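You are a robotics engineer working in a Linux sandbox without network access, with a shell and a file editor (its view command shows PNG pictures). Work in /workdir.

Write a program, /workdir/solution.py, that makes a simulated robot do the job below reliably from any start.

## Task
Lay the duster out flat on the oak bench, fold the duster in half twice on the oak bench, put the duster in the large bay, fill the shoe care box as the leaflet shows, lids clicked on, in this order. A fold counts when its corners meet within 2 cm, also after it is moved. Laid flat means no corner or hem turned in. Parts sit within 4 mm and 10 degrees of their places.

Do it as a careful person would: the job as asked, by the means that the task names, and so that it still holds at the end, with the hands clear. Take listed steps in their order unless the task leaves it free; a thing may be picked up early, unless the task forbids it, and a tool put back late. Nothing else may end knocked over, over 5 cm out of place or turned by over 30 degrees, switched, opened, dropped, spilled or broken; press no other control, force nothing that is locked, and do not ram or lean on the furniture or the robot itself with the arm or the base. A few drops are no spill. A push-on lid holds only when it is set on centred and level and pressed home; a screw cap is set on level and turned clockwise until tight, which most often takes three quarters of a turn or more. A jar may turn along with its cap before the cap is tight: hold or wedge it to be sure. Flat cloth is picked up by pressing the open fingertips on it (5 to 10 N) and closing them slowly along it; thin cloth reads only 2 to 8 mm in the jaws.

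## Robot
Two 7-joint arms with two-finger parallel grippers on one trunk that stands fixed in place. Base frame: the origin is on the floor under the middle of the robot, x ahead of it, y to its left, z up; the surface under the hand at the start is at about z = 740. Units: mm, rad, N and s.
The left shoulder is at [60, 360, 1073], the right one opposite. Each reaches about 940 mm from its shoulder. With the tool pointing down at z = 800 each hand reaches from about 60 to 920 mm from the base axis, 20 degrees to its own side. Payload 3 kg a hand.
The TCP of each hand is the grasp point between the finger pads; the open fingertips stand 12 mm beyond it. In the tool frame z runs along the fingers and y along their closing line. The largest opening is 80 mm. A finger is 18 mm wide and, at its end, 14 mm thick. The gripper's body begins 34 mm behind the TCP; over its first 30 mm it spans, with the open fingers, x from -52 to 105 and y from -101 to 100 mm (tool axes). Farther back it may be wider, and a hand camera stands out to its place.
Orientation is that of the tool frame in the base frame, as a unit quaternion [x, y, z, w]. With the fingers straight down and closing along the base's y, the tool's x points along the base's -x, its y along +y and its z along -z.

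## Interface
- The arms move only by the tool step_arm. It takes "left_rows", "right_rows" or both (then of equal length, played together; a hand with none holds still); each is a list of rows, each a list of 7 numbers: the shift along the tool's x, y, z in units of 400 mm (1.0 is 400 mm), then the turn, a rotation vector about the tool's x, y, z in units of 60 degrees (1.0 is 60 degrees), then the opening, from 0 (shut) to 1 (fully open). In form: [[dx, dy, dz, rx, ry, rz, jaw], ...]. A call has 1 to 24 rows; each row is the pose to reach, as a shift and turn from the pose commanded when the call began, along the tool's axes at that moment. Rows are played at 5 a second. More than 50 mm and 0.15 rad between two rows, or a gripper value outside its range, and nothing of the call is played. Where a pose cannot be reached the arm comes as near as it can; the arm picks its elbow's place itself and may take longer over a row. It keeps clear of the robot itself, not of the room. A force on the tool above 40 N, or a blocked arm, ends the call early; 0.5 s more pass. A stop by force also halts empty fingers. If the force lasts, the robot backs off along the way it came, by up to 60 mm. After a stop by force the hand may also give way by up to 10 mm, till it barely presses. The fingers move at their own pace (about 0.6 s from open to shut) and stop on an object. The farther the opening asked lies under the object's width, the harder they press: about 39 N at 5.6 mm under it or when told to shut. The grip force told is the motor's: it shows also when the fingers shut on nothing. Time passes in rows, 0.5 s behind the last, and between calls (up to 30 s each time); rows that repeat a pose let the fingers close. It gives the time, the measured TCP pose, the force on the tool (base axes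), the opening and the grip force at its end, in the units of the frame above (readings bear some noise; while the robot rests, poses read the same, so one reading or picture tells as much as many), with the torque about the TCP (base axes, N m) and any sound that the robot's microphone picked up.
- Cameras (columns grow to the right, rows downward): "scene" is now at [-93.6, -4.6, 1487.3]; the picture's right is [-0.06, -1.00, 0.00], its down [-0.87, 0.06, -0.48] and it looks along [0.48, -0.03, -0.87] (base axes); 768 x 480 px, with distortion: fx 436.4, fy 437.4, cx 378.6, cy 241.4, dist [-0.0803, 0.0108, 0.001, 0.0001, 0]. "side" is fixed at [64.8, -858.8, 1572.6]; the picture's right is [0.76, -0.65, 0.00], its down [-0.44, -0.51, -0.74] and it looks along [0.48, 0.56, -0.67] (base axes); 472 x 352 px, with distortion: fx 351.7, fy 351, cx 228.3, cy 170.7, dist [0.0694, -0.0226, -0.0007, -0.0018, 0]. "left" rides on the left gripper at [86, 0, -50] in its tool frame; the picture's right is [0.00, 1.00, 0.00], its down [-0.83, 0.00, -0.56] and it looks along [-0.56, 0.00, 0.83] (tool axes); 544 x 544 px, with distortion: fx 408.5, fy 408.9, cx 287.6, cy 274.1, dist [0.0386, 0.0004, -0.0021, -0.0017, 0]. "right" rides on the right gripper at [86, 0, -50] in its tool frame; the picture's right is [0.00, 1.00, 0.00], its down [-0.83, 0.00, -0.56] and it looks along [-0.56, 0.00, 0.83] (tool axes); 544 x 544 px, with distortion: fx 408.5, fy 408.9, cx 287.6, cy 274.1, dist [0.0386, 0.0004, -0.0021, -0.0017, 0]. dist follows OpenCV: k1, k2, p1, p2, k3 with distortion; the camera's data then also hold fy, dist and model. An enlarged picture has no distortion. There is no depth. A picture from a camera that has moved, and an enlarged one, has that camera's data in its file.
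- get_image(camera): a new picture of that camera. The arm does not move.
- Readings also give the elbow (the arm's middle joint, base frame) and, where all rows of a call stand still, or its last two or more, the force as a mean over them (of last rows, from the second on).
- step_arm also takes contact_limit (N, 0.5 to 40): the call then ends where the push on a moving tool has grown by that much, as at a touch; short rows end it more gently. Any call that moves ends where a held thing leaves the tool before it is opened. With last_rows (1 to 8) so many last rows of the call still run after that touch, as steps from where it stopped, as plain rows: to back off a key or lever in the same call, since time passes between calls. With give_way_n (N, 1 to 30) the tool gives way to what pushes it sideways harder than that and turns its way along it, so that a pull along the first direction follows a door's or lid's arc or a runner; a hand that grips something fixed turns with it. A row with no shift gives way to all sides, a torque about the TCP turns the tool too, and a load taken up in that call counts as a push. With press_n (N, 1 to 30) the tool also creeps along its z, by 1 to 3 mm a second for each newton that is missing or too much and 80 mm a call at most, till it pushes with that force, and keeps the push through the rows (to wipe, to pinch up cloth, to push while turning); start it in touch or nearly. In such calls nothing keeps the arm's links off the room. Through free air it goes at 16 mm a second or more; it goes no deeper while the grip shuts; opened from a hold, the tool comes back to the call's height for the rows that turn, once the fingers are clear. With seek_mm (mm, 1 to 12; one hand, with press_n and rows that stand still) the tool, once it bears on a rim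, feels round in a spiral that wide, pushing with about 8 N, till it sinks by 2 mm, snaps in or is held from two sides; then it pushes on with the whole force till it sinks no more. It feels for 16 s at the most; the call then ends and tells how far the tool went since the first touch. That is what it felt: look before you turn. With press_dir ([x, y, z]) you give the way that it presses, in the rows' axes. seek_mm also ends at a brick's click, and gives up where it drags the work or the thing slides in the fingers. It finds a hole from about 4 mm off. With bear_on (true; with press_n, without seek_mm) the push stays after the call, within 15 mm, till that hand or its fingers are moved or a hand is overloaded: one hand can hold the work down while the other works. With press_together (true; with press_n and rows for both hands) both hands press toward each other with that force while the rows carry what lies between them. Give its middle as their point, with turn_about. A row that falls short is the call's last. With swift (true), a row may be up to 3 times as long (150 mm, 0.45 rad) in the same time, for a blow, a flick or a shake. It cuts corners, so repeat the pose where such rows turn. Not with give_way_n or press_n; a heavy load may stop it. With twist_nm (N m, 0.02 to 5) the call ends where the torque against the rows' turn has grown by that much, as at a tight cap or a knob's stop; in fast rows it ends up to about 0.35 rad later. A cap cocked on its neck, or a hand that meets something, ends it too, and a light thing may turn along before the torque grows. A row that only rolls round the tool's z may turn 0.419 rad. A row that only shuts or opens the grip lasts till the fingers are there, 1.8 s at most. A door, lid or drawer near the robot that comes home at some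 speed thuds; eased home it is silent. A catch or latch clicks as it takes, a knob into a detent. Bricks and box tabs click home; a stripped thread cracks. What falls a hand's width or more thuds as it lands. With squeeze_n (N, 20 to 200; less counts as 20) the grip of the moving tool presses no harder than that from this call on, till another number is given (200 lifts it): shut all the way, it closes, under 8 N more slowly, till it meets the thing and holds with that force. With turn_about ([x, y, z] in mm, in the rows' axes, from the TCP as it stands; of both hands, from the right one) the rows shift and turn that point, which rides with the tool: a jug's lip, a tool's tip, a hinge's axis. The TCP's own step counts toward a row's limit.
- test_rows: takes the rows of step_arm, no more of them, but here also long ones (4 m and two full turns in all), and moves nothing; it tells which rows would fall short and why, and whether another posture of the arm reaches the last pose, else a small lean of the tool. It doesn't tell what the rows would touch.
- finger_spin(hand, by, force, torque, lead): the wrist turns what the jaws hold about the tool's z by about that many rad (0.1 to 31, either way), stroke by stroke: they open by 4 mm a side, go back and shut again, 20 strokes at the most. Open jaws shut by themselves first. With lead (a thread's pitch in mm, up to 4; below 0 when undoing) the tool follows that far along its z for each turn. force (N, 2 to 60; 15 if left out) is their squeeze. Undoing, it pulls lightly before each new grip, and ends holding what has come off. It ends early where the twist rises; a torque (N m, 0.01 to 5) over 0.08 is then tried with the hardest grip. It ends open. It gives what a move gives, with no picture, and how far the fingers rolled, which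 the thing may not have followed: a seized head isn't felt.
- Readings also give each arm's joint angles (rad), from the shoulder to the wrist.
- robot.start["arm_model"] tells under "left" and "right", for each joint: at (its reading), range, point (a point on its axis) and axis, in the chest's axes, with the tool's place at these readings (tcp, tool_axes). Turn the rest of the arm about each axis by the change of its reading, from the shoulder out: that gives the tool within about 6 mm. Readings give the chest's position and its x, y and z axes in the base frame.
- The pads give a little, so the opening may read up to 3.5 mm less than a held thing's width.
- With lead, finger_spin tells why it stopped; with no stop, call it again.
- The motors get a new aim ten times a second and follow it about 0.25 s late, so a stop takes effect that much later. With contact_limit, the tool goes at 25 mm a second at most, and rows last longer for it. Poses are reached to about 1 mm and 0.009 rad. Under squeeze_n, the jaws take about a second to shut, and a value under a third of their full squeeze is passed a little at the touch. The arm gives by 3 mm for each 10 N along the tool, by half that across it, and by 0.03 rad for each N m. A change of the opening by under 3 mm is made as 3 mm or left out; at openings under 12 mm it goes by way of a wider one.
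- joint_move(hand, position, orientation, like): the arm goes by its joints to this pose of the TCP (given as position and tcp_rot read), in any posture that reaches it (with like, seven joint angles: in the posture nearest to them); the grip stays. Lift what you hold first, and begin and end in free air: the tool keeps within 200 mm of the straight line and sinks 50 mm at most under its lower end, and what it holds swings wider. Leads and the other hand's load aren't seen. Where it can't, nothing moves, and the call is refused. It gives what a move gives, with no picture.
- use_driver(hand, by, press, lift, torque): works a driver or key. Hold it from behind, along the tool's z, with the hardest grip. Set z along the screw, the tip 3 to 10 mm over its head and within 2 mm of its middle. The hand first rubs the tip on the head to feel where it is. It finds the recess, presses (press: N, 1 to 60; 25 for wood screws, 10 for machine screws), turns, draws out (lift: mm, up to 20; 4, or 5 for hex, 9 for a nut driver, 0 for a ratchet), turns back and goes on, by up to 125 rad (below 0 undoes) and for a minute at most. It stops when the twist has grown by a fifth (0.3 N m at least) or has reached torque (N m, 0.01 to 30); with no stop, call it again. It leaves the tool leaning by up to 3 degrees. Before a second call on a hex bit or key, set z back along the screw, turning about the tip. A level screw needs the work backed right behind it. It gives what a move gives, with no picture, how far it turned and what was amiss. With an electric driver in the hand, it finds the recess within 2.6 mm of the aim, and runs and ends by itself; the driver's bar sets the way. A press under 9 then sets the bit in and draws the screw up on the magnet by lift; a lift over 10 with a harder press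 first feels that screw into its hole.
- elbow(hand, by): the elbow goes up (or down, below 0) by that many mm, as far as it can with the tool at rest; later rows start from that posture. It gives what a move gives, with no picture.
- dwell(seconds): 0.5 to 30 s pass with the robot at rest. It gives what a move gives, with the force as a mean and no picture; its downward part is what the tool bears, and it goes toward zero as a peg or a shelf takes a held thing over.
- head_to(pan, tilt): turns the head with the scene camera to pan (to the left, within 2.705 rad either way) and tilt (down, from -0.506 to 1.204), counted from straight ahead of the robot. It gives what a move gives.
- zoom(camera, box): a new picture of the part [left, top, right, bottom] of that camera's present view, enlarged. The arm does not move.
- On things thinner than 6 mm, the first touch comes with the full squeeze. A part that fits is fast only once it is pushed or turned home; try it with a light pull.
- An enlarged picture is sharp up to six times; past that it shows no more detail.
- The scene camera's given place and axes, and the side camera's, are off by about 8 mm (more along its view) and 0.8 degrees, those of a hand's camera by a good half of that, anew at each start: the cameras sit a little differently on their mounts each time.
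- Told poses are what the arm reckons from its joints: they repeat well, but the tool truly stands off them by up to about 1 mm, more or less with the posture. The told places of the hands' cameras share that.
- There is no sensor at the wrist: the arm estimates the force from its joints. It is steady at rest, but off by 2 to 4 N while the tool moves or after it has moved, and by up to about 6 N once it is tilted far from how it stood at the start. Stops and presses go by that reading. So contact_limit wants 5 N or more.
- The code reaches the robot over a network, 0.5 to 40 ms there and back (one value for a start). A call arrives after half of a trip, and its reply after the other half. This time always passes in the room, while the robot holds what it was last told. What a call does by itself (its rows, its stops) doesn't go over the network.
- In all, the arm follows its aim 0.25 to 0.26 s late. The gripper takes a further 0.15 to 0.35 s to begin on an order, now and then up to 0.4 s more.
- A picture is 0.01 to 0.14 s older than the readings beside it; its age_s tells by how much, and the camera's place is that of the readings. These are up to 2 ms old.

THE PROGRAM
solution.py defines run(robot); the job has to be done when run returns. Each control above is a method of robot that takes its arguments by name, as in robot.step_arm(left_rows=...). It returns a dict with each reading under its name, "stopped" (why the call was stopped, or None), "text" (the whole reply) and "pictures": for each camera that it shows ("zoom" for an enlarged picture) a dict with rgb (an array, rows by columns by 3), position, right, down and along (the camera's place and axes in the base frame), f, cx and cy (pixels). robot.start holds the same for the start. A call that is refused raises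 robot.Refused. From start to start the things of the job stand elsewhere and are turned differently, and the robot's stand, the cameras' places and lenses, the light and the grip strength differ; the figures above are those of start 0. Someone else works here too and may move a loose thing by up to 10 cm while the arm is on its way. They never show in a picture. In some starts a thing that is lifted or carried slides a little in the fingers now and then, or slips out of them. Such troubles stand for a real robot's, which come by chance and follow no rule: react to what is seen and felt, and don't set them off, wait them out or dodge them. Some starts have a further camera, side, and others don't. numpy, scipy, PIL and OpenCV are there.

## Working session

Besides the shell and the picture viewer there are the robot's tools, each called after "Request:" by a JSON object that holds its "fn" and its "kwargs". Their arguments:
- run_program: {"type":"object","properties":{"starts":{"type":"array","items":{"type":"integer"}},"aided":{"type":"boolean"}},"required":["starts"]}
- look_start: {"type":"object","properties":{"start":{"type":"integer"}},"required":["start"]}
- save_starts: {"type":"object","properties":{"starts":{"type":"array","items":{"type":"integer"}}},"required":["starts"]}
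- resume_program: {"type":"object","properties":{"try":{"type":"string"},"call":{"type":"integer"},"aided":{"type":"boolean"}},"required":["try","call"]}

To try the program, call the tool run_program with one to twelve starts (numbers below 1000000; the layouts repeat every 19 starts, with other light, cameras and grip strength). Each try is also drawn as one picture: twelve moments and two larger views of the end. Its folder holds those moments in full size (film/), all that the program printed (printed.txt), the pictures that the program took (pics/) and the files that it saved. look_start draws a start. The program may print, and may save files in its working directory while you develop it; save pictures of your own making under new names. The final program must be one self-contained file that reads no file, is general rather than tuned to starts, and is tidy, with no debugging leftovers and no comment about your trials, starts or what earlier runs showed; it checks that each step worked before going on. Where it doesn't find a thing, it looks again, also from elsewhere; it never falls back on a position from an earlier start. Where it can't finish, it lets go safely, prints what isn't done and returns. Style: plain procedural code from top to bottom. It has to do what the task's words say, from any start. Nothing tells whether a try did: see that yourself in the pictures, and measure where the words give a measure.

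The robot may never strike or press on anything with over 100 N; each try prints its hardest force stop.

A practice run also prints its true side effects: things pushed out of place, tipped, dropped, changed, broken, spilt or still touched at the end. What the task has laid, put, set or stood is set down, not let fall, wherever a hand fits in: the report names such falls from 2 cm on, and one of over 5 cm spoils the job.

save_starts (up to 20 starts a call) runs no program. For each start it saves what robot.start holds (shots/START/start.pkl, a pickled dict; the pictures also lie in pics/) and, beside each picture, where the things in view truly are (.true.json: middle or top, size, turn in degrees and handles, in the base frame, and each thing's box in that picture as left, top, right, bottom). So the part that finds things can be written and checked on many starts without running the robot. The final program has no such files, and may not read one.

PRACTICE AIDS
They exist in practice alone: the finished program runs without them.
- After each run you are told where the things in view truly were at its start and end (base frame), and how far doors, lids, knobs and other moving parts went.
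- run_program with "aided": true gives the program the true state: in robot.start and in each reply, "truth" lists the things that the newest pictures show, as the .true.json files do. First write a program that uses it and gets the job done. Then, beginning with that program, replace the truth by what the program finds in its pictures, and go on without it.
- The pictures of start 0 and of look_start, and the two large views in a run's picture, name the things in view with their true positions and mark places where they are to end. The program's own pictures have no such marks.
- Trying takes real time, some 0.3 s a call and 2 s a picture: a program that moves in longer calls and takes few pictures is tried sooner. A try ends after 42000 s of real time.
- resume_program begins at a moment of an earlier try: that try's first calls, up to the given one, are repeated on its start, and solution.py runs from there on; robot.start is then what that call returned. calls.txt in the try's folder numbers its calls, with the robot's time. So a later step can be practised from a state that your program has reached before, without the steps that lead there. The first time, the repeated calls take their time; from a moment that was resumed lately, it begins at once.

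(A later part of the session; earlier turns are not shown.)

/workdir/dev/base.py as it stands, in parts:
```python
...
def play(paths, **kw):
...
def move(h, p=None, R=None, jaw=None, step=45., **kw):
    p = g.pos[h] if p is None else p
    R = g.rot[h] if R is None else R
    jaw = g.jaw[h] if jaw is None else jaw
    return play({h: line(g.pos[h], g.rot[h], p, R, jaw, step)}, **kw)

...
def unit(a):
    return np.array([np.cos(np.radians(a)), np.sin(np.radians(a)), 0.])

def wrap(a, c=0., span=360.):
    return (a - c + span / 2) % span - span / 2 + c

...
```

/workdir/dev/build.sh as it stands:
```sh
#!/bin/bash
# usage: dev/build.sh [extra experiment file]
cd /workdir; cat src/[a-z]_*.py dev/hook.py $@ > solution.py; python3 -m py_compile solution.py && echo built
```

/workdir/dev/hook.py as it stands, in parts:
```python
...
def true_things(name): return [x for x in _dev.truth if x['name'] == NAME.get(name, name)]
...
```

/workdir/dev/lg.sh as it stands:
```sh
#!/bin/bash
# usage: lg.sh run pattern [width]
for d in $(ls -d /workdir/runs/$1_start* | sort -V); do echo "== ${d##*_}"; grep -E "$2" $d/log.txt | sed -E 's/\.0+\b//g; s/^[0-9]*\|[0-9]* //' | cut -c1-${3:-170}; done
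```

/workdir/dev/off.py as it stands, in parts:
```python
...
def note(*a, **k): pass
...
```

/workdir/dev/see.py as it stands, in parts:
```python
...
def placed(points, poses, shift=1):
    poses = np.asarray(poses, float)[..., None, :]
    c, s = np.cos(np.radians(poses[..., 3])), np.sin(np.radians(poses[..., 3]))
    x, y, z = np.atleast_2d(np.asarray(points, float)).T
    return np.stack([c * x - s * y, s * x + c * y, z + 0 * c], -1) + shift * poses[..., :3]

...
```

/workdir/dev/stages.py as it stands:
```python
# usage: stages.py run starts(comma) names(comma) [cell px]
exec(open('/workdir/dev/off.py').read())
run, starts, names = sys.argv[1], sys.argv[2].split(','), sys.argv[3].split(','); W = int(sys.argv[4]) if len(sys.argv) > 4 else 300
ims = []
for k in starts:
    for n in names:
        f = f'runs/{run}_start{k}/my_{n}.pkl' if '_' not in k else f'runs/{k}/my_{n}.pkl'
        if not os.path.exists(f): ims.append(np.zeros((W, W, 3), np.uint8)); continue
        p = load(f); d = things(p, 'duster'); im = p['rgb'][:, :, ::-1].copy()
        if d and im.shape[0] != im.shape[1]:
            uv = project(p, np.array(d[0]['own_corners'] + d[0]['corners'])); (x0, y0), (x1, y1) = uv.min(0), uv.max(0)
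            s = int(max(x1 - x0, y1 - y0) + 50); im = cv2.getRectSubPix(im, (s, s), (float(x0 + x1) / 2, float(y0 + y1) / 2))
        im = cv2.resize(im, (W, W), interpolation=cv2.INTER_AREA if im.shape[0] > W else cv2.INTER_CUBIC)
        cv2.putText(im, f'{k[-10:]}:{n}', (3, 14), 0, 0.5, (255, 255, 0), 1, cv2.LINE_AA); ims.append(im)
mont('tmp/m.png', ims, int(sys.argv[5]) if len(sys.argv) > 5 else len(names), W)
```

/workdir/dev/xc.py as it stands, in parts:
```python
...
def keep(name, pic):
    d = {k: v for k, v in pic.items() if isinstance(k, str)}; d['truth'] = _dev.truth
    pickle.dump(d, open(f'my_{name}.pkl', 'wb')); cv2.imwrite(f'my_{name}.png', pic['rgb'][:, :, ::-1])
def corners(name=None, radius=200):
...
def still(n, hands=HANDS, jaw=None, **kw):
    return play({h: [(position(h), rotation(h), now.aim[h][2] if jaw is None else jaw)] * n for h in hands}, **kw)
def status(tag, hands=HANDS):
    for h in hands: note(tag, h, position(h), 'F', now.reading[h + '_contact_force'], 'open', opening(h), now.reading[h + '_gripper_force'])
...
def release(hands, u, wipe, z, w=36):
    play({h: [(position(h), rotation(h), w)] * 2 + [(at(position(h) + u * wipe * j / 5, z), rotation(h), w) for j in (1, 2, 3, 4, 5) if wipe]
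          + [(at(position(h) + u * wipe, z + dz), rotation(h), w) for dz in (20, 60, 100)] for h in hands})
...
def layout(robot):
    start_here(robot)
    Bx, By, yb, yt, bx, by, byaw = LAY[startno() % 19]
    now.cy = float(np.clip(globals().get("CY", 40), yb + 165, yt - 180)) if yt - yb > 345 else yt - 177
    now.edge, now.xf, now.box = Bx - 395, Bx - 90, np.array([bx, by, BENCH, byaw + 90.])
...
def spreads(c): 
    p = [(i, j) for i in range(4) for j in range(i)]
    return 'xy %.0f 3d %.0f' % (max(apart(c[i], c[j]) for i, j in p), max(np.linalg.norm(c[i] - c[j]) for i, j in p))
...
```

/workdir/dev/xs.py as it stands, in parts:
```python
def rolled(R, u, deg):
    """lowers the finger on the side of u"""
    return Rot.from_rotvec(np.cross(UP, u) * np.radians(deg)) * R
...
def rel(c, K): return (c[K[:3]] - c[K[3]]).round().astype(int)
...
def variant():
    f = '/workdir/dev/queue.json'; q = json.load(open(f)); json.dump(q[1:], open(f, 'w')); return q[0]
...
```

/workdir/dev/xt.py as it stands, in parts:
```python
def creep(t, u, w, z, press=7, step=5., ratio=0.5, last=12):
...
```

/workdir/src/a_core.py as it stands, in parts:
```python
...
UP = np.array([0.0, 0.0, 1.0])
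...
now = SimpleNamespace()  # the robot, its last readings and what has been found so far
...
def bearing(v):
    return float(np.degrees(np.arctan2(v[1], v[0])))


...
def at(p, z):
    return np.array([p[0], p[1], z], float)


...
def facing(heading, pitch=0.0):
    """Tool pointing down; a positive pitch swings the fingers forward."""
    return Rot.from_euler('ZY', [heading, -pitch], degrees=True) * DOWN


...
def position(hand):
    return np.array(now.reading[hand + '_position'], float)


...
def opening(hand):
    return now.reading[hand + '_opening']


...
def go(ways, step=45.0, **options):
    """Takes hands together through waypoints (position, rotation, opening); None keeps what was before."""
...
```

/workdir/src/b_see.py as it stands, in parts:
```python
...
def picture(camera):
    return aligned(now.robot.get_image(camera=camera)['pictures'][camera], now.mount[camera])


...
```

View /workdir/tmp/m.png

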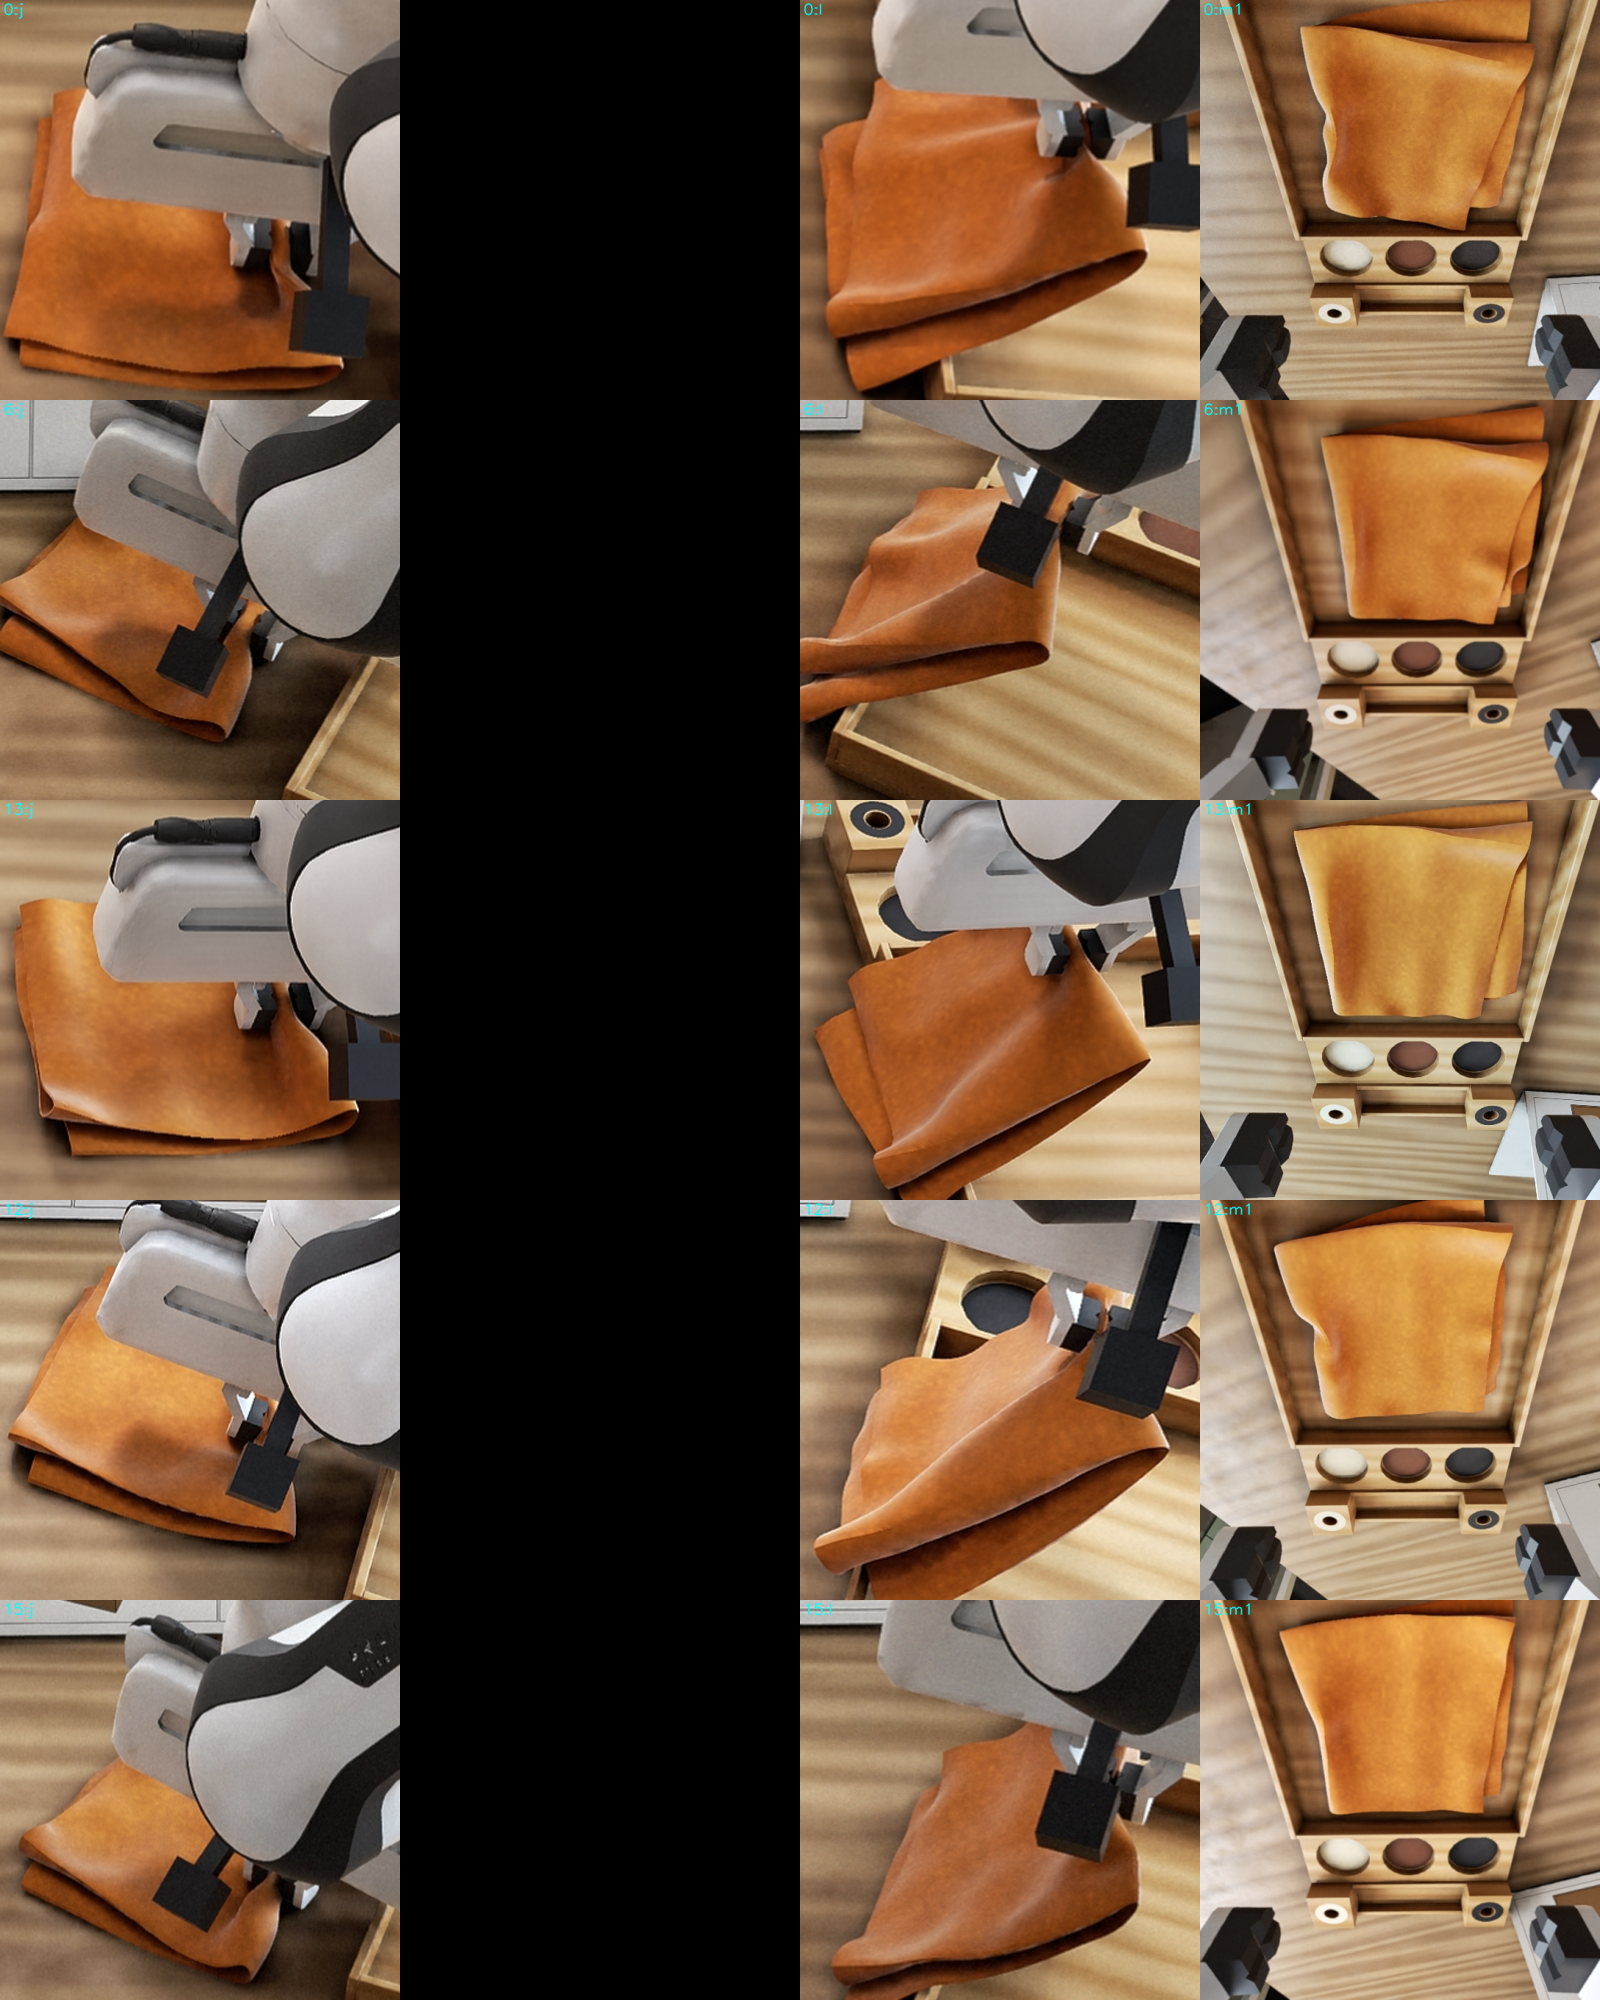

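```bash
cd /workdir && for r in 027 028 029 030 031 032 033 034 035; do for d in runs/${r}_*; do echo "$d: $(grep -hE 'VARIANT|END [A-Za-z]* (xy|[0-9])|END [A-Z]' $d/log.txt | sed -E 's/^[0-9]*\|[0-9]* //; s/ at \[\[.*//' | tr '\n' ' ' | cut -c1-230) $(grep -hE 'shut|held [0-9]' $d/log.txt | sed -E 's/.*(open|held) //' | tr '\n' ' ')"; done; done; cat runs/037_start13/calls.txt | tail -22 | cut -c1-120
```

```text
runs/027_start6: VARIANT {'side': 'A', 'how': 'creep', 'lift': 85} END A xy 15 3d 15 [[8,-2,4],[15,2,-1],[1,1,-1]] change [[-5,5,2],[0,2,-1],[10,3,-1]] END real 1157.3  11.2 34.0 
runs/028_start6: VARIANT {'side': 'D', 'how': 'creep', 'lift': 85, 'off': 20, 'w': 50, 'inset': 14, 'roll': 4} END D xy 227 3d 229 [[10,-40,4],[-2,-32,0],[-99,160,29]] change [[-3,-33,2],[-17,-32,0],[-90,162,29]] END real 386.1  4.3 9.3 
runs/029_start6: VARIANT {'side': 'CD', 'how': 'creep', 'lift': 85, 'w': 56, 'inset': 18, 'roll': 4} END CD xy 235 3d 236 [[235,-7,20],[232,11,8],[1,-5,1]] change [[222,0,18],[217,11,8],[10,-3,1]] END real 530.3  3.8 10.7 
runs/030_start6: VARIANT {'side': 'A', 'how': 'sym', 'lift': 175, 'w': 40, 'inset': 11, 'off': 20} END A xy 56 3d 56 [[32,-5,1],[14,10,0],[-20,16,0]] change [[19,2,-1],[-1,10,0],[-11,18,0]] END real 264.9  11.4 34.4 
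runs/031_start6: VARIANT {'side': 'D', 'how': 'creep', 'lift': 175, 'off': 20, 'w': 50, 'inset': 14, 'roll': 4} END D xy 154 3d 156 [[15,-20,1],[1,-16,0],[36,132,21]] change [[2,-13,-1],[-14,-16,0],[45,134,21]] END real 330.6  8.4 33.8 
runs/032_start6: VARIANT {'side': 'AB', 'how': 'creep', 'lift': 85, 'w': 60, 'inset': 24} END AB xy 14 3d 14 [[3,-13,3],[2,-14,0],[-6,-5,0]] change [[-10,-6,1],[-13,-14,0],[3,-3,0]] END real 384.3  4.4 33.9 
runs/033_start0: VARIANT F 0 44 END A xy 150 3d 150 [[-18,-83,7],[-113,33,4],[-32,-77,0]] change [[-8,13,0],[2,12,2],[8,14,0]] END real 1483.1  3.2 39.4 
runs/033_start12: VARIANT S 0 58 END A xy 172 3d 172 [[-37,160,25],[-83,-6,12],[58,69,-8]] change [[-2,115,17],[-39,43,7],[26,48,-11]] END real 1380.0  4.9 9.4 
runs/033_start13: VARIANT F 6 58 END A xy 17 3d 19 [[-3,5,9],[13,7,-2],[-3,-1,-2]] change [[10,-1,-17],[1,-2,-2],[24,-9,-2]] END real 1512.5  3.1 42.7 
runs/033_start15: VARIANT S 6 58 END A xy 108 3d 110 [[-16,-55,2],[-22,-57,-2],[-53,-95,22]] change [[-6,3,1],[-16,-5,-2],[0,7,20]] END real 1402.4  4.2 32.3 
runs/033_start2: VARIANT S 0 44 END A xy 97 3d 98 [[-30,-58,0],[-20,-53,-2],[-24,-94,9]] change [[3,-7,-4],[3,-2,-2],[17,-6,-5]] END real 1496.7  8.6 24.4 
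runs/033_start3: VARIANT F 6 44 END A xy 43 3d 44 [[-33,-28,4],[-1,0,2],[-4,0,-1]] change [[-33,-21,-2],[-4,-1,2],[9,4,-1]] END real 1309.3  10.7 29.5 
runs/033_start6: VARIANT S 6 44 END A xy 109 3d 109 [[-28,-63,0],[-47,-27,2],[-57,-93,2]] change [[9,-7,-6],[-5,1,1],[3,4,2]] END real 1437.5  9.6 32.9 
runs/033_start9: VARIANT F 0 58 END A xy 41 3d 41 [[-13,-29,4],[18,-4,0],[-14,-8,0]] change [[-25,-12,-1],[15,-10,0],[3,3,0]] END real 1421.6  8.5 39.3 
runs/034_start0: VARIANT A 0.50 12 END A 80 xy 44 3d 45 [[-8,-2,11],[-9,33,2],[-12,42,4]] change [[-12,-11,-1],[-1,-1,-1],[6,3,0]] END real 1025.8  3.6 
runs/034_start12: VARIANT centre 0.50 22 END centre 65 xy 39 3d 42 [[-16,-5,15],[-9,26,5],[-16,34,-1]] change [[-6,-10,-1],[-2,-9,3],[7,28,-1]] END real 1019.6  3.4 
runs/034_start13: VARIANT A 0.60 22 END A 80 xy 26 3d 32 [[-21,5,16],[4,15,-2],[-2,6,-2]] change [[-16,6,-1],[-3,0,-1],[2,1,-1]] END real 991.5  7.1 
runs/034_start15: VARIANT centre 0.60 22 END centre 65 xy 53 3d 53 [[-16,26,11],[-34,40,8],[-17,44,2]] change [[-6,-3,-2],[-11,-8,-1],[2,1,-3]] END real 1058.1  4.6 
runs/034_start2: VARIANT centre 0.50 12 END centre 65 xy 42 3d 43 [[-22,-20,14],[-27,3,8],[-40,13,11]] change [[0,-17,1],[-4,-12,6],[-1,34,11]] END real 1018.4  4.0 
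runs/034_start3: VARIANT A 0.60 12 END A 80 xy 39 3d 39 [[-18,16,15],[-9,37,3],[-12,37,-1]] change [[-9,-3,0],[-5,-5,-1],[11,-4,-1]] END real 957.0  3.9 
runs/034_start6: VARIANT centre 0.60 12 END centre 65 xy 59 3d 59 [[-23,14,18],[-21,49,4],[-28,52,3]] change [[-3,0,2],[-6,-9,2],[3,4,3]] END real 978.2  4.1 
runs/034_start9: VARIANT A 0.50 22 END A 80 xy 41 3d 41 [[-11,10,11],[-12,39,4],[-13,35,3]] change [[-5,0,3],[-4,1,-1],[-3,1,0]] END real 998.0  4.0 
runs/035_start0: VARIANT 16 20 d 13 lift 80 END A 80 xy 127 3d 128 [[-53,-20,1],[-68,89,-23],[-18,-27,-3]] change [[-53,76,-1],[35,45,-36],[-2,27,-3]] END real 1171.9  4.1 
runs/035_start12: VARIANT 24 28 d 20 lift 80 END A 80 xy 42 3d 42 [[-25,-34,6],[-9,-13,-1],[-1,0,-1]] change [[-17,-11,0],[4,-15,-4],[13,7,-1]] END real 1143.8  4.1 
runs/035_start13: VARIANT 4 0 d 20 lift 62 END A 62 xy 22 3d 27 [[-21,-9,15],[-4,-3,2],[-8,1,0]] change [[-23,-4,7],[-4,-1,1],[5,3,0]] END real 1055.3  9.3 
runs/035_start15: VARIANT 16 0 d 20 lift 80 END A 80 xy 42 3d 44 [[-14,-37,13],[-20,5,2],[-10,-36,-1]] change [[-12,-3,1],[1,2,-1],[10,4,-1]] END real 1050.7  4.8 
runs/035_start2: VARIANT 24 28 d 13 lift 62 END A 62 xy 34 3d 40 [[-10,-33,21],[-14,-15,1],[-5,-18,-1]] change [[-5,-2,3],[-4,-1,-2],[22,11,-1]] END real 1035.4  3.4 
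runs/035_start3: VARIANT 4 0 d 13 lift 80 END A 80 xy 295 3d 295 [[-294,-15,21],[-92,-25,0],[-74,82,0]] change [[-184,203,-191],[-95,110,-31],[23,133,-4]] END real 983.5  0.00 
runs/035_start6: VARIANT 16 0 d 13 lift 62 END A 62 xy 154 3d 154 [[-13,-89,11],[-145,-9,5],[-36,-108,5]] change [[-4,9,8],[-11,9,-8],[10,8,5]] END real 1085.3  4.4 
runs/035_start9: VARIANT 16 20 d 20 lift 62 END A 62 xy 10 3d 21 [[-3,7,19],[1,10,2],[7,3,0]] change [[-5,8,2],[-1,6,2],[20,-3,0]] END real 1273.8  3.8 
58 113.3 s step_arm
59 117.2 s joint_move
60 117.2 s zoom
61 120.2 s step_arm
62 124.5 s step_arm
63 125.4 s step_arm
64 128.1 s step_arm
65 128.2 s zoom
66 129.9 s step_arm
67 131.2 s step_arm
68 137.0 s step_arm
69 138.4 s step_arm
70 139.7 s step_arm
71 139.8 s zoom
72 142.1 s step_arm
73 142.2 s zoom
74 144.3 s step_arm
75 146.2 s step_arm
76 147.7 s step_arm
77 147.7 s get_image
78 149.3 s step_arm
79 149.3 s zoom
```

```bash
cd /workdir && cat > dev/xu.py <<'E'
def carry4(c, K, how='across', lift=75, w=46, inset=14, roll=3, zend=769, off=0, press=7, sym=False, ratio=0.5, zp=763, flip=0, pics=True):
    hand = 'right'; yaw = now.box[3]; B = lambda x, y: placed([x, y, 0], now.box)[0]
    q = np.array(true_things('duster')[0]['corners']); mid = q.mean(0); out = wrap(bearing(q[1] - q[0]), yaw - 90, 90); u = unit(out); t = unit(out + 90)
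    r0 = rel(placed(c, [0, 0, 0, 180 - out]), K); reach = max((p - mid) @ u for p in q); m = mid + (reach - inset) * u + off * t
    H = (lambda o: facing(o + 90)) if how == 'across' else (lambda o: facing(o + 180)); R = H(out)
    move(hand, at(m, 880), R); keep('j0', picture(hand))
    if how == 'across' and not sym: creep({hand: (m, rolled(R, u, roll))}, u, w, zp, press=press, ratio=ratio)
    else:
        Rr = rolled(R, u, roll)
        go({hand: [(at(m, 815), Rr, w), (at(m, zp), None, w)]})
        if not play({hand: [(position(hand), Rr, w)] * 3 + [(position(hand), Rr, 0)] * 2}, press_n=press, squeeze_n=60): still(2, [hand], jaw=0, squeeze_n=60)
        status('pinched', [hand])
    c2 = corners('j', 110); note('DRAG', (c2 - c)[K].round().astype(int)); keep('j1', picture(hand)); hi = 740 + lift; p = position(hand); r = (p - mid) @ u + 10
    o = (p - mid) @ t; end = B(-62 + o, -r); v = unit(yaw - 90)
    go({hand: [(at(p + 10 * v, 790), H(yaw - 90), None), (at(B(-62 + o, 105), hi), None, None)]}, step=22); c2 = corners('k', 130); note('LIFTED', opening(hand), rel(placed(c2, [0, 0, 0, 270 - yaw]), K) - r0); keep('k1', picture(hand))
    go({hand: [(at(B(-62 + o, 50), hi), None, None), (at(B(-62 + o, 5), 0.6 * hi + 0.4 * zend), None, None), (at(end - 20 * v, 0.27 * hi + 0.73 * zend), None, None), (at(end, zend), None, None)]}, step=22)
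    bay = B(-62, 0); now.focus = bay; c2 = corners(); note('HELD', opening(hand), rel(placed(c2, [0, 0, 0, 270 - yaw]), K) - r0); release([hand], v, 0, zend, 30)
    go({hand: [(at(bay, 930), facing(yaw), 80)]}); keep('m1', picture(hand)); c2 = corners(); r1 = rel(placed(c2, [0, 0, 0, 270 - yaw]), K)
    note('END', how, lift, spreads(c2), r1, 'change', r1 - r0, 'at', placed(np.array(true_things('duster')[0]['corners']) - bay, [0, 0, 0, -yaw])[:, :2].astype(int))
E
cat > dev/x14.py <<'E'
def main(robot):
    layout(robot); V = variant(); note('VARIANT', V)
    carry4(corners(), [0, 3, 1, 2], **V)
E
cat > dev/queue.json <<'E'
[{"how":"along","w":36,"inset":7,"roll":0}, {"how":"across","w":30,"inset":6,"roll":3}, {"how":"across","w":70,"inset":26,"roll":2}]
E
dev/build.sh dev/xc.py dev/xs.py dev/xt.py dev/xu.py dev/x14.py; cp dev/queue.json /tmp/q.json; python3 dev/mock.py 13; cp /tmp/q.json dev/queue.json; tail -3 /tmp/mockrun/log.txt | cut -c1-200
```

```text
built
13 ok 16.1
17|16 CLOTH None [[554,-127,757],[499,-74,741],[414,-21,741],[452,-136,746]] 0.27 789.0
17|16 END along 75 xy 176 3d 176 [[-116,-132,16],[-117,-30,5],[-59,-81,0]] change [[28,-31,0],[4,-29,0],[17,-16,0]] at [[-118,436],[-83,289],[28,285],[-24,472]]
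17|16 END real 0.32
```

Request:
{"fn": "resume_program", "kwargs": {"try": "037_start13", "call": 65, "aided": true}}

```text
start 13: the program ran to its end; ended at 154 s after 17 calls; force stops 0; side effects: none; picture: runs/038_start13/film.png
truly, at the start (base frame, mm): duster middle [489.0, -38.0, 758.0], its own corners [[554.0, -127.0, 757.0], [499.0, -74.0, 741.0], [414.0, -21.0, 741.0], [452.0, -136.0, 746.0]], 27% lying open; oak bench top [695.0, -62.0, 740.0], turned -90.0 degrees; large bay top [545.0, -414.0, 748.0], turned -86.0 degrees; shoe care box middle [607.0, -409.0, 758.0], turned -86.0 degrees; polish tin middle [508.0, 211.0, 755.0], turned -93.0 degrees; polish tin middle [515.0, 360.0, 755.0], turned -93.0 degrees; polish tin middle [511.0, 285.0, 755.0], turned -93.0 degrees; polish dauber middle [727.0, 296.0, 790.0], turned -93.0 degrees; polish dauber middle [730.0, 356.0, 790.0], turned -93.0 degrees; shining brush middle [667.0, 238.0, 763.0], turned -93.0 degrees; polish lid middle [596.0, 282.0, 750.0], turned -93.0 degrees; polish lid middle [593.0, 207.0, 750.0], turned -93.0 degrees; polish lid middle [600.0, 357.0, 750.0], turned -93.0 degrees; polish tray middle [611.0, 281.0, 756.0], turned -93.0 degrees; shoe care leaflet middle [825.0, -62.0, 873.0], turned -90.0 degrees
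truly, at the end (base frame, mm): duster middle [543.0, -419.0, 759.0], its own corners [[594.0, -345.0, 750.0], [568.0, -339.0, 749.0], [585.0, -344.0, 749.0], [586.0, -344.0, 750.0]], 23% lying open; oak bench top [695.0, -62.0, 740.0], turned -90.0 degrees; large bay top [545.0, -414.0, 748.0], turned -86.0 degrees; shoe care box middle [607.0, -409.0, 758.0], turned -86.0 degrees; polish tin middle [508.0, 211.0, 755.0], turned -93.0 degrees; polish tin middle [515.0, 360.0, 755.0], turned -93.0 degrees; polish tin middle [511.0, 285.0, 755.0], turned -93.0 degrees; polish dauber middle [727.0, 296.0, 790.0], turned -93.0 degrees; polish dauber middle [730.0, 356.0, 790.0], turned -93.0 degrees; shining brush middle [667.0, 238.0, 763.0], turned -93.0 degrees; polish lid middle [596.0, 282.0, 750.0], turned -93.0 degrees; polish lid middle [593.0, 207.0, 750.0], turned -93.0 degrees; polish lid middle [600.0, 357.0, 750.0], turned -93.0 degrees; polish tray middle [611.0, 281.0, 756.0], turned -93.0 degrees; yellow t-shirt middle [792.0, 549.0, 772.0], its own corners (two of the hem, then the upper outer ends) [[871.0, 553.0, 741.0], [799.0, 545.0, 741.0], [743.0, 647.0, 741.0], [847.0, 472.0, 741.0]], the middle of its top edge [708.0, 571.0, 745.0], 20% lying open
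```

Request:
{"fn": "resume_program", "kwargs": {"try": "037_start13", "call": 65, "aided": true}}

```text
start 13: the program ran to its end; ended at 145 s after 17 calls; force stops 1, the hardest at 40 N; side effects: none; picture: runs/039_start13/film.png
truly, at the start (base frame, mm): duster middle [489.0, -38.0, 758.0], its own corners [[554.0, -127.0, 757.0], [499.0, -74.0, 741.0], [414.0, -21.0, 741.0], [452.0, -136.0, 746.0]], 27% lying open; oak bench top [695.0, -62.0, 740.0], turned -90.0 degrees; large bay top [545.0, -414.0, 748.0], turned -86.0 degrees; shoe care box middle [607.0, -409.0, 758.0], turned -86.0 degrees; polish tin middle [508.0, 211.0, 755.0], turned -93.0 degrees; polish tin middle [515.0, 360.0, 755.0], turned -93.0 degrees; polish tin middle [511.0, 285.0, 755.0], turned -93.0 degrees; polish dauber middle [727.0, 296.0, 790.0], turned -93.0 degrees; polish dauber middle [730.0, 356.0, 790.0], turned -93.0 degrees; shining brush middle [667.0, 238.0, 763.0], turned -93.0 degrees; polish lid middle [596.0, 282.0, 750.0], turned -93.0 degrees; polish lid middle [593.0, 207.0, 750.0], turned -93.0 degrees; polish lid middle [600.0, 357.0, 750.0], turned -93.0 degrees; polish tray middle [611.0, 281.0, 756.0], turned -93.0 degrees; shoe care leaflet middle [825.0, -62.0, 873.0], turned -90.0 degrees
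truly, at the end (base frame, mm): duster middle [550.0, -416.0, 752.0], its own corners [[620.0, -343.0, 756.0], [616.0, -349.0, 749.0], [614.0, -341.0, 749.0], [612.0, -344.0, 751.0]], 26% lying open; oak bench top [695.0, -62.0, 740.0], turned -90.0 degrees; large bay top [546.0, -416.0, 748.0], turned -85.0 degrees; shoe care box middle [608.0, -411.0, 758.0], turned -85.0 degrees; polish tin middle [508.0, 211.0, 755.0], turned -93.0 degrees; polish tin middle [515.0, 360.0, 755.0], turned -93.0 degrees; polish tin middle [511.0, 285.0, 755.0], turned -93.0 degrees; polish dauber middle [727.0, 296.0, 790.0], turned -93.0 degrees; polish dauber middle [730.0, 356.0, 790.0], turned -93.0 degrees; shining brush middle [667.0, 238.0, 763.0], turned -93.0 degrees; polish lid middle [596.0, 282.0, 750.0], turned -93.0 degrees; polish lid middle [593.0, 207.0, 750.0], turned -93.0 degrees; polish lid middle [600.0, 357.0, 750.0], turned -93.0 degrees; polish tray middle [611.0, 281.0, 756.0], turned -93.0 degrees; yellow t-shirt middle [792.0, 549.0, 772.0], its own corners (two of the hem, then the upper outer ends) [[871.0, 553.0, 741.0], [799.0, 545.0, 741.0], [743.0, 647.0, 741.0], [847.0, 472.0, 741.0]], the middle of its top edge [708.0, 571.0, 745.0], 20% lying open
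```

Request:
{"fn": "resume_program", "kwargs": {"try": "037_start13", "call": 65, "aided": true}}

```text
start 13: the program ran to its end; ended at 148 s after 18 calls; force stops 0; side effects: none; picture: runs/040_start13/film.png
truly, at the start (base frame, mm): duster middle [489.0, -38.0, 758.0], its own corners [[554.0, -127.0, 757.0], [499.0, -74.0, 741.0], [414.0, -21.0, 741.0], [452.0, -136.0, 746.0]], 27% lying open; oak bench top [695.0, -62.0, 740.0], turned -90.0 degrees; large bay top [545.0, -414.0, 748.0], turned -86.0 degrees; shoe care box middle [607.0, -409.0, 758.0], turned -86.0 degrees; polish tin middle [508.0, 211.0, 755.0], turned -93.0 degrees; polish tin middle [515.0, 360.0, 755.0], turned -93.0 degrees; polish tin middle [511.0, 285.0, 755.0], turned -93.0 degrees; polish dauber middle [727.0, 296.0, 790.0], turned -93.0 degrees; polish dauber middle [730.0, 356.0, 790.0], turned -93.0 degrees; shining brush middle [667.0, 238.0, 763.0], turned -93.0 degrees; polish lid middle [596.0, 282.0, 750.0], turned -93.0 degrees; polish lid middle [593.0, 207.0, 750.0], turned -93.0 degrees; polish lid middle [600.0, 357.0, 750.0], turned -93.0 degrees; polish tray middle [611.0, 281.0, 756.0], turned -93.0 degrees; shoe care leaflet middle [825.0, -62.0, 873.0], turned -90.0 degrees
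truly, at the end (base frame, mm): duster middle [548.0, -396.0, 753.0], its own corners [[615.0, -340.0, 764.0], [611.0, -312.0, 749.0], [609.0, -310.0, 758.0], [602.0, -327.0, 754.0]], 26% lying open; oak bench top [695.0, -62.0, 740.0], turned -90.0 degrees; large bay top [545.0, -414.0, 748.0], turned -86.0 degrees; shoe care box middle [607.0, -409.0, 758.0], turned -86.0 degrees; polish tin middle [508.0, 211.0, 755.0], turned -93.0 degrees; polish tin middle [515.0, 360.0, 755.0], turned -93.0 degrees; polish tin middle [511.0, 285.0, 755.0], turned -93.0 degrees; polish dauber middle [727.0, 296.0, 790.0], turned -93.0 degrees; polish dauber middle [730.0, 356.0, 790.0], turned -93.0 degrees; shining brush middle [667.0, 238.0, 763.0], turned -93.0 degrees; polish lid middle [596.0, 282.0, 750.0], turned -93.0 degrees; polish lid middle [593.0, 207.0, 750.0], turned -93.0 degrees; polish lid middle [600.0, 357.0, 750.0], turned -93.0 degrees; polish tray middle [611.0, 281.0, 756.0], turned -93.0 degrees; yellow t-shirt middle [792.0, 549.0, 772.0], its own corners (two of the hem, then the upper outer ends) [[871.0, 553.0, 741.0], [799.0, 545.0, 741.0], [743.0, 647.0, 741.0], [847.0, 472.0, 741.0]], the middle of its top edge [708.0, 571.0, 745.0], 20% lying open
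```

```bash
cd /workdir; for r in 038 039 040; do dev/lg.sh $r "VARIANT|creep|pinched|LIFTED|HELD|END |TEXT|Error|DRAG" 190; done; python3 dev/stages.py 0 038_start13,039_start13,040_start13 j,j1,k,k1,m1 330
```

```text
== start13
VARIANT {'how': 'along', 'w': 36, 'inset': 7, 'roll': 0}
pinched right [534.9,-278.9,755.8] F [-3.1,-2.4,7.1] open 7.8 5.4
DRAG [[-2,-7,1],[2,-6,0],[-1,-5,0],[-1,-4,0]]
LIFTED 3.4 [[-5,4,-1],[-1,-2,0],[0,1,0]]
HELD 3.4 [[-8,-1,-3],[-3,-6,1],[19,23,0]]
END along 75 xy 27 3d 27 [[-2,-9,1],[0,-1,1],[6,17,0]] change [[-7,-1,-3],[-3,-6,1],[19,23,0]] at [[-76,60],[-61,-82],[63,-71],[53,64]]
END real 1169.7
== start13
VARIANT {'how': 'across', 'w': 30, 'inset': 6, 'roll': 3}
  TEXT stopped in row 4 (right hand): the force on the tool passed its limit at 40 N (the readings are from after the stop); the commanded pose is now the measured one
creep right [535.5,-271,762.6] F [-1.1,-2.1,5.6] open 2.8 42.7
DRAG [[2,0,0],[2,1,0],[2,2,0],[2,2,0]]
LIFTED 2.5 [[-4,0,1],[-2,-1,0],[0,0,0]]
HELD 2.8 [[-8,2,3],[-6,-3,2],[5,5,0]]
END across 75 xy 8 3d 10 [[-2,-6,7],[-3,2,2],[-8,-1,0]] change [[-7,2,3],[-6,-3,2],[5,5,0]] at [[-69,67],[-73,-72],[71,-79],[79,64]]
END real 112.1
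== start13
VARIANT {'how': 'across', 'w': 70, 'inset': 26, 'roll': 2}
  TEXT stopped in row 21 (right hand): the held thing left the tool; the commanded pose is now the measured one
creep right [534,-235,755.6] F [-1.6,-2.4,5.3] open 3.4 43.2
DRAG [[3,2,7],[5,18,2],[5,22,0],[6,21,0]]
LIFTED 3.4 [[-31,4,7],[-13,3,4],[0,0,0]]
HELD 3.4 [[-36,4,1],[-19,3,-4],[11,4,-9]]
END across 75 xy 31 3d 32 [[-30,-4,6],[-16,8,-4],[-2,-2,-9]] change [[-35,4,2],[-19,3,-4],[11,4,-9]] at [[-75,89],[-63,-57],[72,-54],[70,98]]
END real 220.1
```

View /workdir/tmp/m.png

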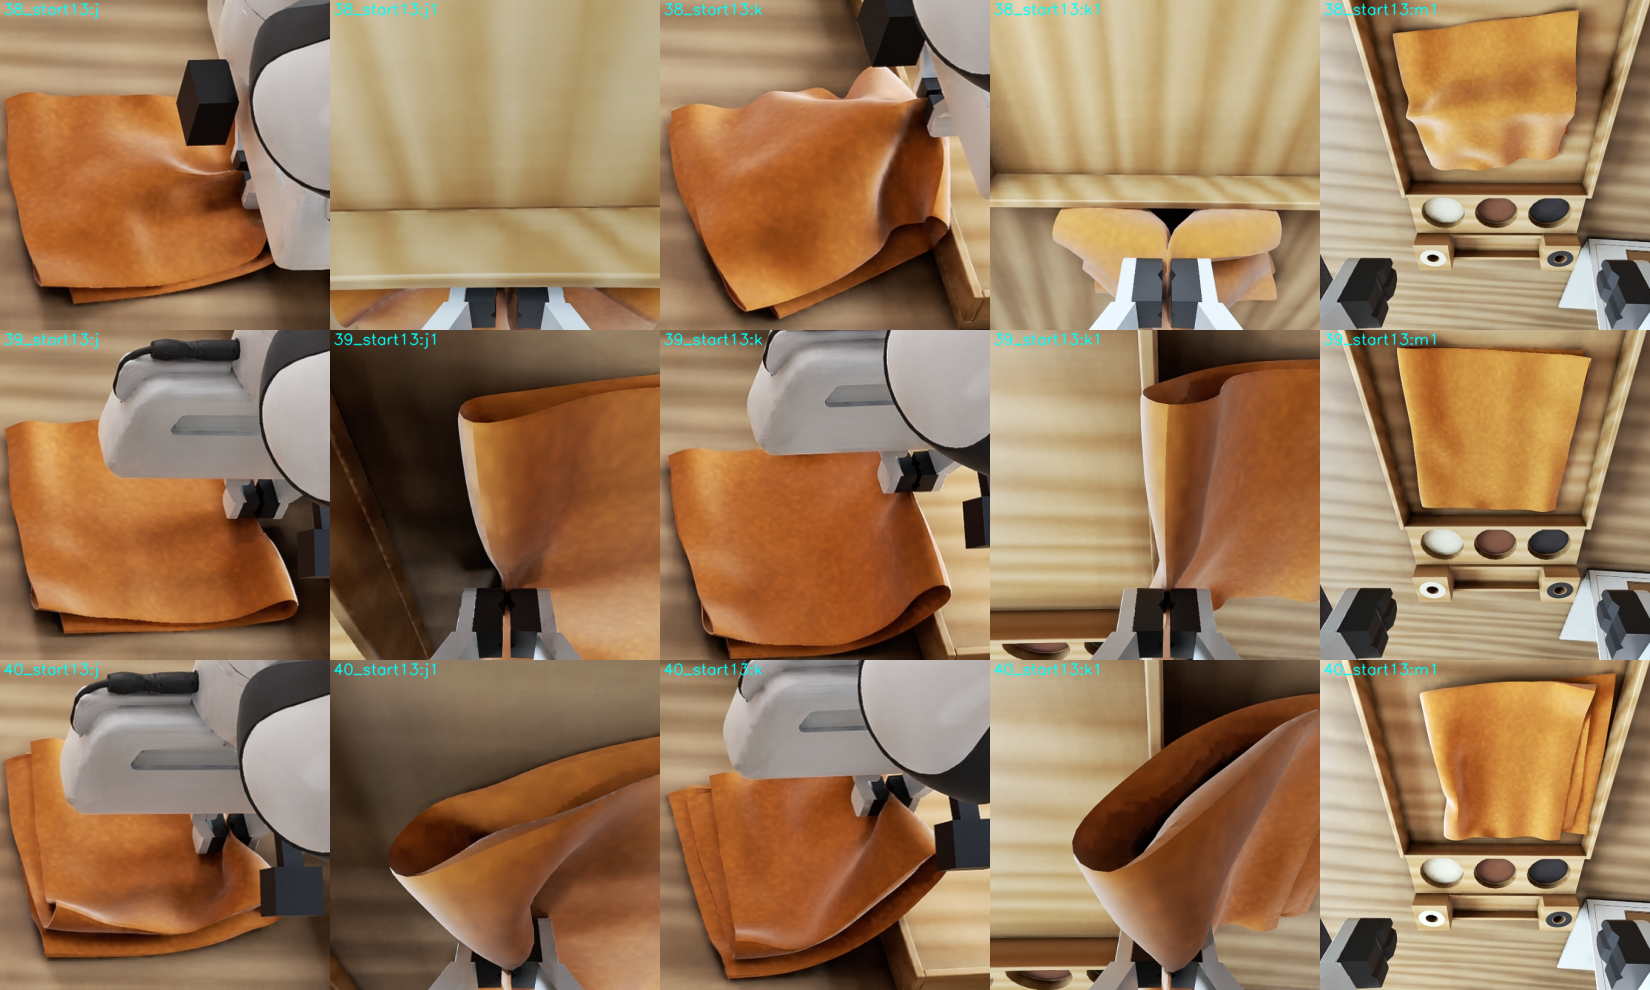

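```bash
cd /workdir && python3 - <<'E'
s=open('dev/xu.py').read()
s=s.replace("    if how == 'across' and not sym: creep","""    if not press:
        Rr = rolled(R, u, roll); go({hand: [(at(m, 815), Rr, w), (at(m, zp), None, w)]}); q0 = position(hand)
        path = [(q0, Rr, w)]
        if not sym:
            for j in np.linspace(w, 12, int(round((w - 12) / 5)) + 1)[1:]: path += [(path[-1][0], Rr, j), (q0 - u * (w - j) * ratio, Rr, j)]
        play({hand: path + [(path[-1][0], Rr, 0)] * 2}, squeeze_n=60); status('pinched', [hand])
    elif how == 'across' and not sym: creep""")
s=s.replace("""    go({hand: [(at(p + 10 * v, 790), H(yaw - 90), None), (at(B(-62 + o, 105), hi), None, None)]}, step=22);""","""    go({hand: [(at(p + 10 * v, 790), H(yaw - 90), None), (at(B(-62 + o, 105), hi), None, None)] if lift < 160 else [(at(p - 20 * v, 800), None, None), (at(p - 80 * v, hi), None, None), (at(B(-62 + o, 130), hi), H(yaw - 90), None)]}, step=22);""")
open('dev/xu.py','w').write(s)
E
cat > dev/x14.py <<'E'
def main(robot):
    layout(robot); V = variant(); note('VARIANT', V); corners()
    mid = np.array(true_things('duster')[0]['corners']).mean(0)
    go({'right': [(at(mid, 850), facing(0), 80), (at(mid, 765), None, 80)]}, step=49); p = position('right')
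    play({'right': [(p, facing(0), 80)] * 3 + [(p + 18 * unit(now.box[3] + 90), facing(0), 80)]}, press_n=6); move('right', position('right') + 70 * UP)
    carry4(corners(), [0, 3, 1, 2], **V)
E
cat > dev/queue.json <<'E'
[{"w":30,"inset":6,"roll":3}, {"w":30,"inset":6,"roll":3,"press":0,"zp":762}, {"w":30,"inset":6,"roll":3,"press":0,"zp":762,"lift":175},{"w":30,"inset":8,"roll":3,"press":0,"zp":759,"sym":true}]
E
dev/build.sh dev/xc.py dev/xs.py dev/xt.py dev/xu.py dev/x14.py; cp dev/queue.json /tmp/q.json; python3 dev/mock.py 13 13 13 13; cp /tmp/q.json dev/queue.json; tail -2 /tmp/mockrun/log.txt | cut -c1-200
```

```text
built
13 ok 18.0
13 ok 17.6
13 ok 20.2
13 ok 16.2
21|16 END across 75 xy 176 3d 176 [[-116,-132,16],[-117,-30,5],[-59,-81,0]] change [[28,-31,0],[4,-29,0],[17,-16,0]] at [[-118,436],[-83,289],[28,285],[-24,472]]
21|16 END real 0.28
```

Request:
{"fn": "resume_program", "kwargs": {"try": "037_start13", "call": 65, "aided": true}}

```text
start 13: the program ran to its end; ended at 152 s after 21 calls; force stops 0; side effects: none; picture: runs/041_start13/film.png
truly, at the start (base frame, mm): duster middle [489.0, -38.0, 758.0], its own corners [[554.0, -127.0, 757.0], [499.0, -74.0, 741.0], [414.0, -21.0, 741.0], [452.0, -136.0, 746.0]], 27% lying open; oak bench top [695.0, -62.0, 740.0], turned -90.0 degrees; large bay top [545.0, -414.0, 748.0], turned -86.0 degrees; shoe care box middle [607.0, -409.0, 758.0], turned -86.0 degrees; polish tin middle [508.0, 211.0, 755.0], turned -93.0 degrees; polish tin middle [515.0, 360.0, 755.0], turned -93.0 degrees; polish tin middle [511.0, 285.0, 755.0], turned -93.0 degrees; polish dauber middle [727.0, 296.0, 790.0], turned -93.0 degrees; polish dauber middle [730.0, 356.0, 790.0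], turned -93.0 degrees; shining brush middle [667.0, 238.0, 763.0], turned -93.0 degrees; polish lid middle [596.0, 282.0, 750.0], turned -93.0 degrees; polish lid middle [593.0, 207.0, 750.0], turned -93.0 degrees; polish lid middle [600.0, 357.0, 750.0], turned -93.0 degrees; polish tray middle [611.0, 281.0, 756.0], turned -93.0 degrees; shoe care leaflet middle [825.0, -62.0, 873.0], turned -90.0 degrees
truly, at the end (base frame, mm): duster middle [547.0, -420.0, 752.0], its own corners [[608.0, -340.0, 755.0], [606.0, -345.0, 749.0], [604.0, -341.0, 749.0], [601.0, -342.0, 751.0]], 26% lying open; oak bench top [695.0, -62.0, 740.0], turned -90.0 degrees; large bay top [545.0, -414.0, 748.0], turned -86.0 degrees; shoe care box middle [607.0, -409.0, 758.0], turned -86.0 degrees; polish tin middle [508.0, 211.0, 755.0], turned -93.0 degrees; polish tin middle [515.0, 360.0, 755.0], turned -93.0 degrees; polish tin middle [511.0, 285.0, 755.0], turned -93.0 degrees; polish dauber middle [727.0, 296.0, 790.0], turned -93.0 degrees; polish dauber middle [730.0, 356.0, 790.0], turned -93.0 degrees; shining brush middle [667.0, 238.0, 763.0], turned -93.0 degrees; polish lid middle [596.0, 282.0, 750.0], turned -93.0 degrees; polish lid middle [593.0, 207.0, 750.0], turned -93.0 degrees; polish lid middle [600.0, 357.0, 750.0], turned -93.0 degrees; polish tray middle [611.0, 281.0, 756.0], turned -93.0 degrees; yellow t-shirt middle [792.0, 549.0, 772.0], its own corners (two of the hem, then the upper outer ends) [[871.0, 553.0, 741.0], [799.0, 545.0, 741.0], [743.0, 647.0, 741.0], [847.0, 472.0, 741.0]], the middle of its top edge [708.0, 571.0, 745.0], 20% lying open
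```

Request:
{"fn": "resume_program", "kwargs": {"try": "037_start13", "call": 65, "aided": true}}

```text
start 13: the program ran to its end; ended at 153 s after 21 calls; force stops 0; side effects: none; picture: runs/042_start13/film.png
truly, at the start (base frame, mm): duster middle [489.0, -38.0, 758.0], its own corners [[554.0, -127.0, 757.0], [499.0, -74.0, 741.0], [414.0, -21.0, 741.0], [452.0, -136.0, 746.0]], 27% lying open; oak bench top [695.0, -62.0, 740.0], turned -90.0 degrees; large bay top [545.0, -414.0, 748.0], turned -86.0 degrees; shoe care box middle [607.0, -409.0, 758.0], turned -86.0 degrees; polish tin middle [508.0, 211.0, 755.0], turned -93.0 degrees; polish tin middle [515.0, 360.0, 755.0], turned -93.0 degrees; polish tin middle [511.0, 285.0, 755.0], turned -93.0 degrees; polish dauber middle [727.0, 296.0, 790.0], turned -93.0 degrees; polish dauber middle [730.0, 356.0, 790.0], turned -93.0 degrees; shining brush middle [667.0, 238.0, 763.0], turned -93.0 degrees; polish lid middle [596.0, 282.0, 750.0], turned -93.0 degrees; polish lid middle [593.0, 207.0, 750.0], turned -93.0 degrees; polish lid middle [600.0, 357.0, 750.0], turned -93.0 degrees; polish tray middle [611.0, 281.0, 756.0], turned -93.0 degrees; shoe care leaflet middle [825.0, -62.0, 873.0], turned -90.0 degrees
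truly, at the end (base frame, mm): duster middle [545.0, -419.0, 752.0], its own corners [[606.0, -340.0, 756.0], [604.0, -343.0, 749.0], [602.0, -340.0, 749.0], [600.0, -342.0, 751.0]], 26% lying open; oak bench top [695.0, -62.0, 740.0], turned -90.0 degrees; large bay top [545.0, -414.0, 748.0], turned -86.0 degrees; shoe care box middle [607.0, -409.0, 758.0], turned -86.0 degrees; polish tin middle [508.0, 211.0, 755.0], turned -93.0 degrees; polish tin middle [515.0, 360.0, 755.0], turned -93.0 degrees; polish tin middle [511.0, 285.0, 755.0], turned -93.0 degrees; polish dauber middle [727.0, 296.0, 790.0], turned -93.0 degrees; polish dauber middle [730.0, 356.0, 790.0], turned -93.0 degrees; shining brush middle [667.0, 238.0, 763.0], turned -93.0 degrees; polish lid middle [596.0, 282.0, 750.0], turned -93.0 degrees; polish lid middle [593.0, 207.0, 750.0], turned -93.0 degrees; polish lid middle [600.0, 357.0, 750.0], turned -93.0 degrees; polish tray middle [611.0, 281.0, 756.0], turned -93.0 degrees; yellow t-shirt middle [792.0, 549.0, 772.0], its own corners (two of the hem, then the upper outer ends) [[871.0, 553.0, 741.0], [799.0, 545.0, 741.0], [743.0, 647.0, 741.0], [847.0, 472.0, 741.0]], the middle of its top edge [708.0, 571.0, 745.0], 20% lying open
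```

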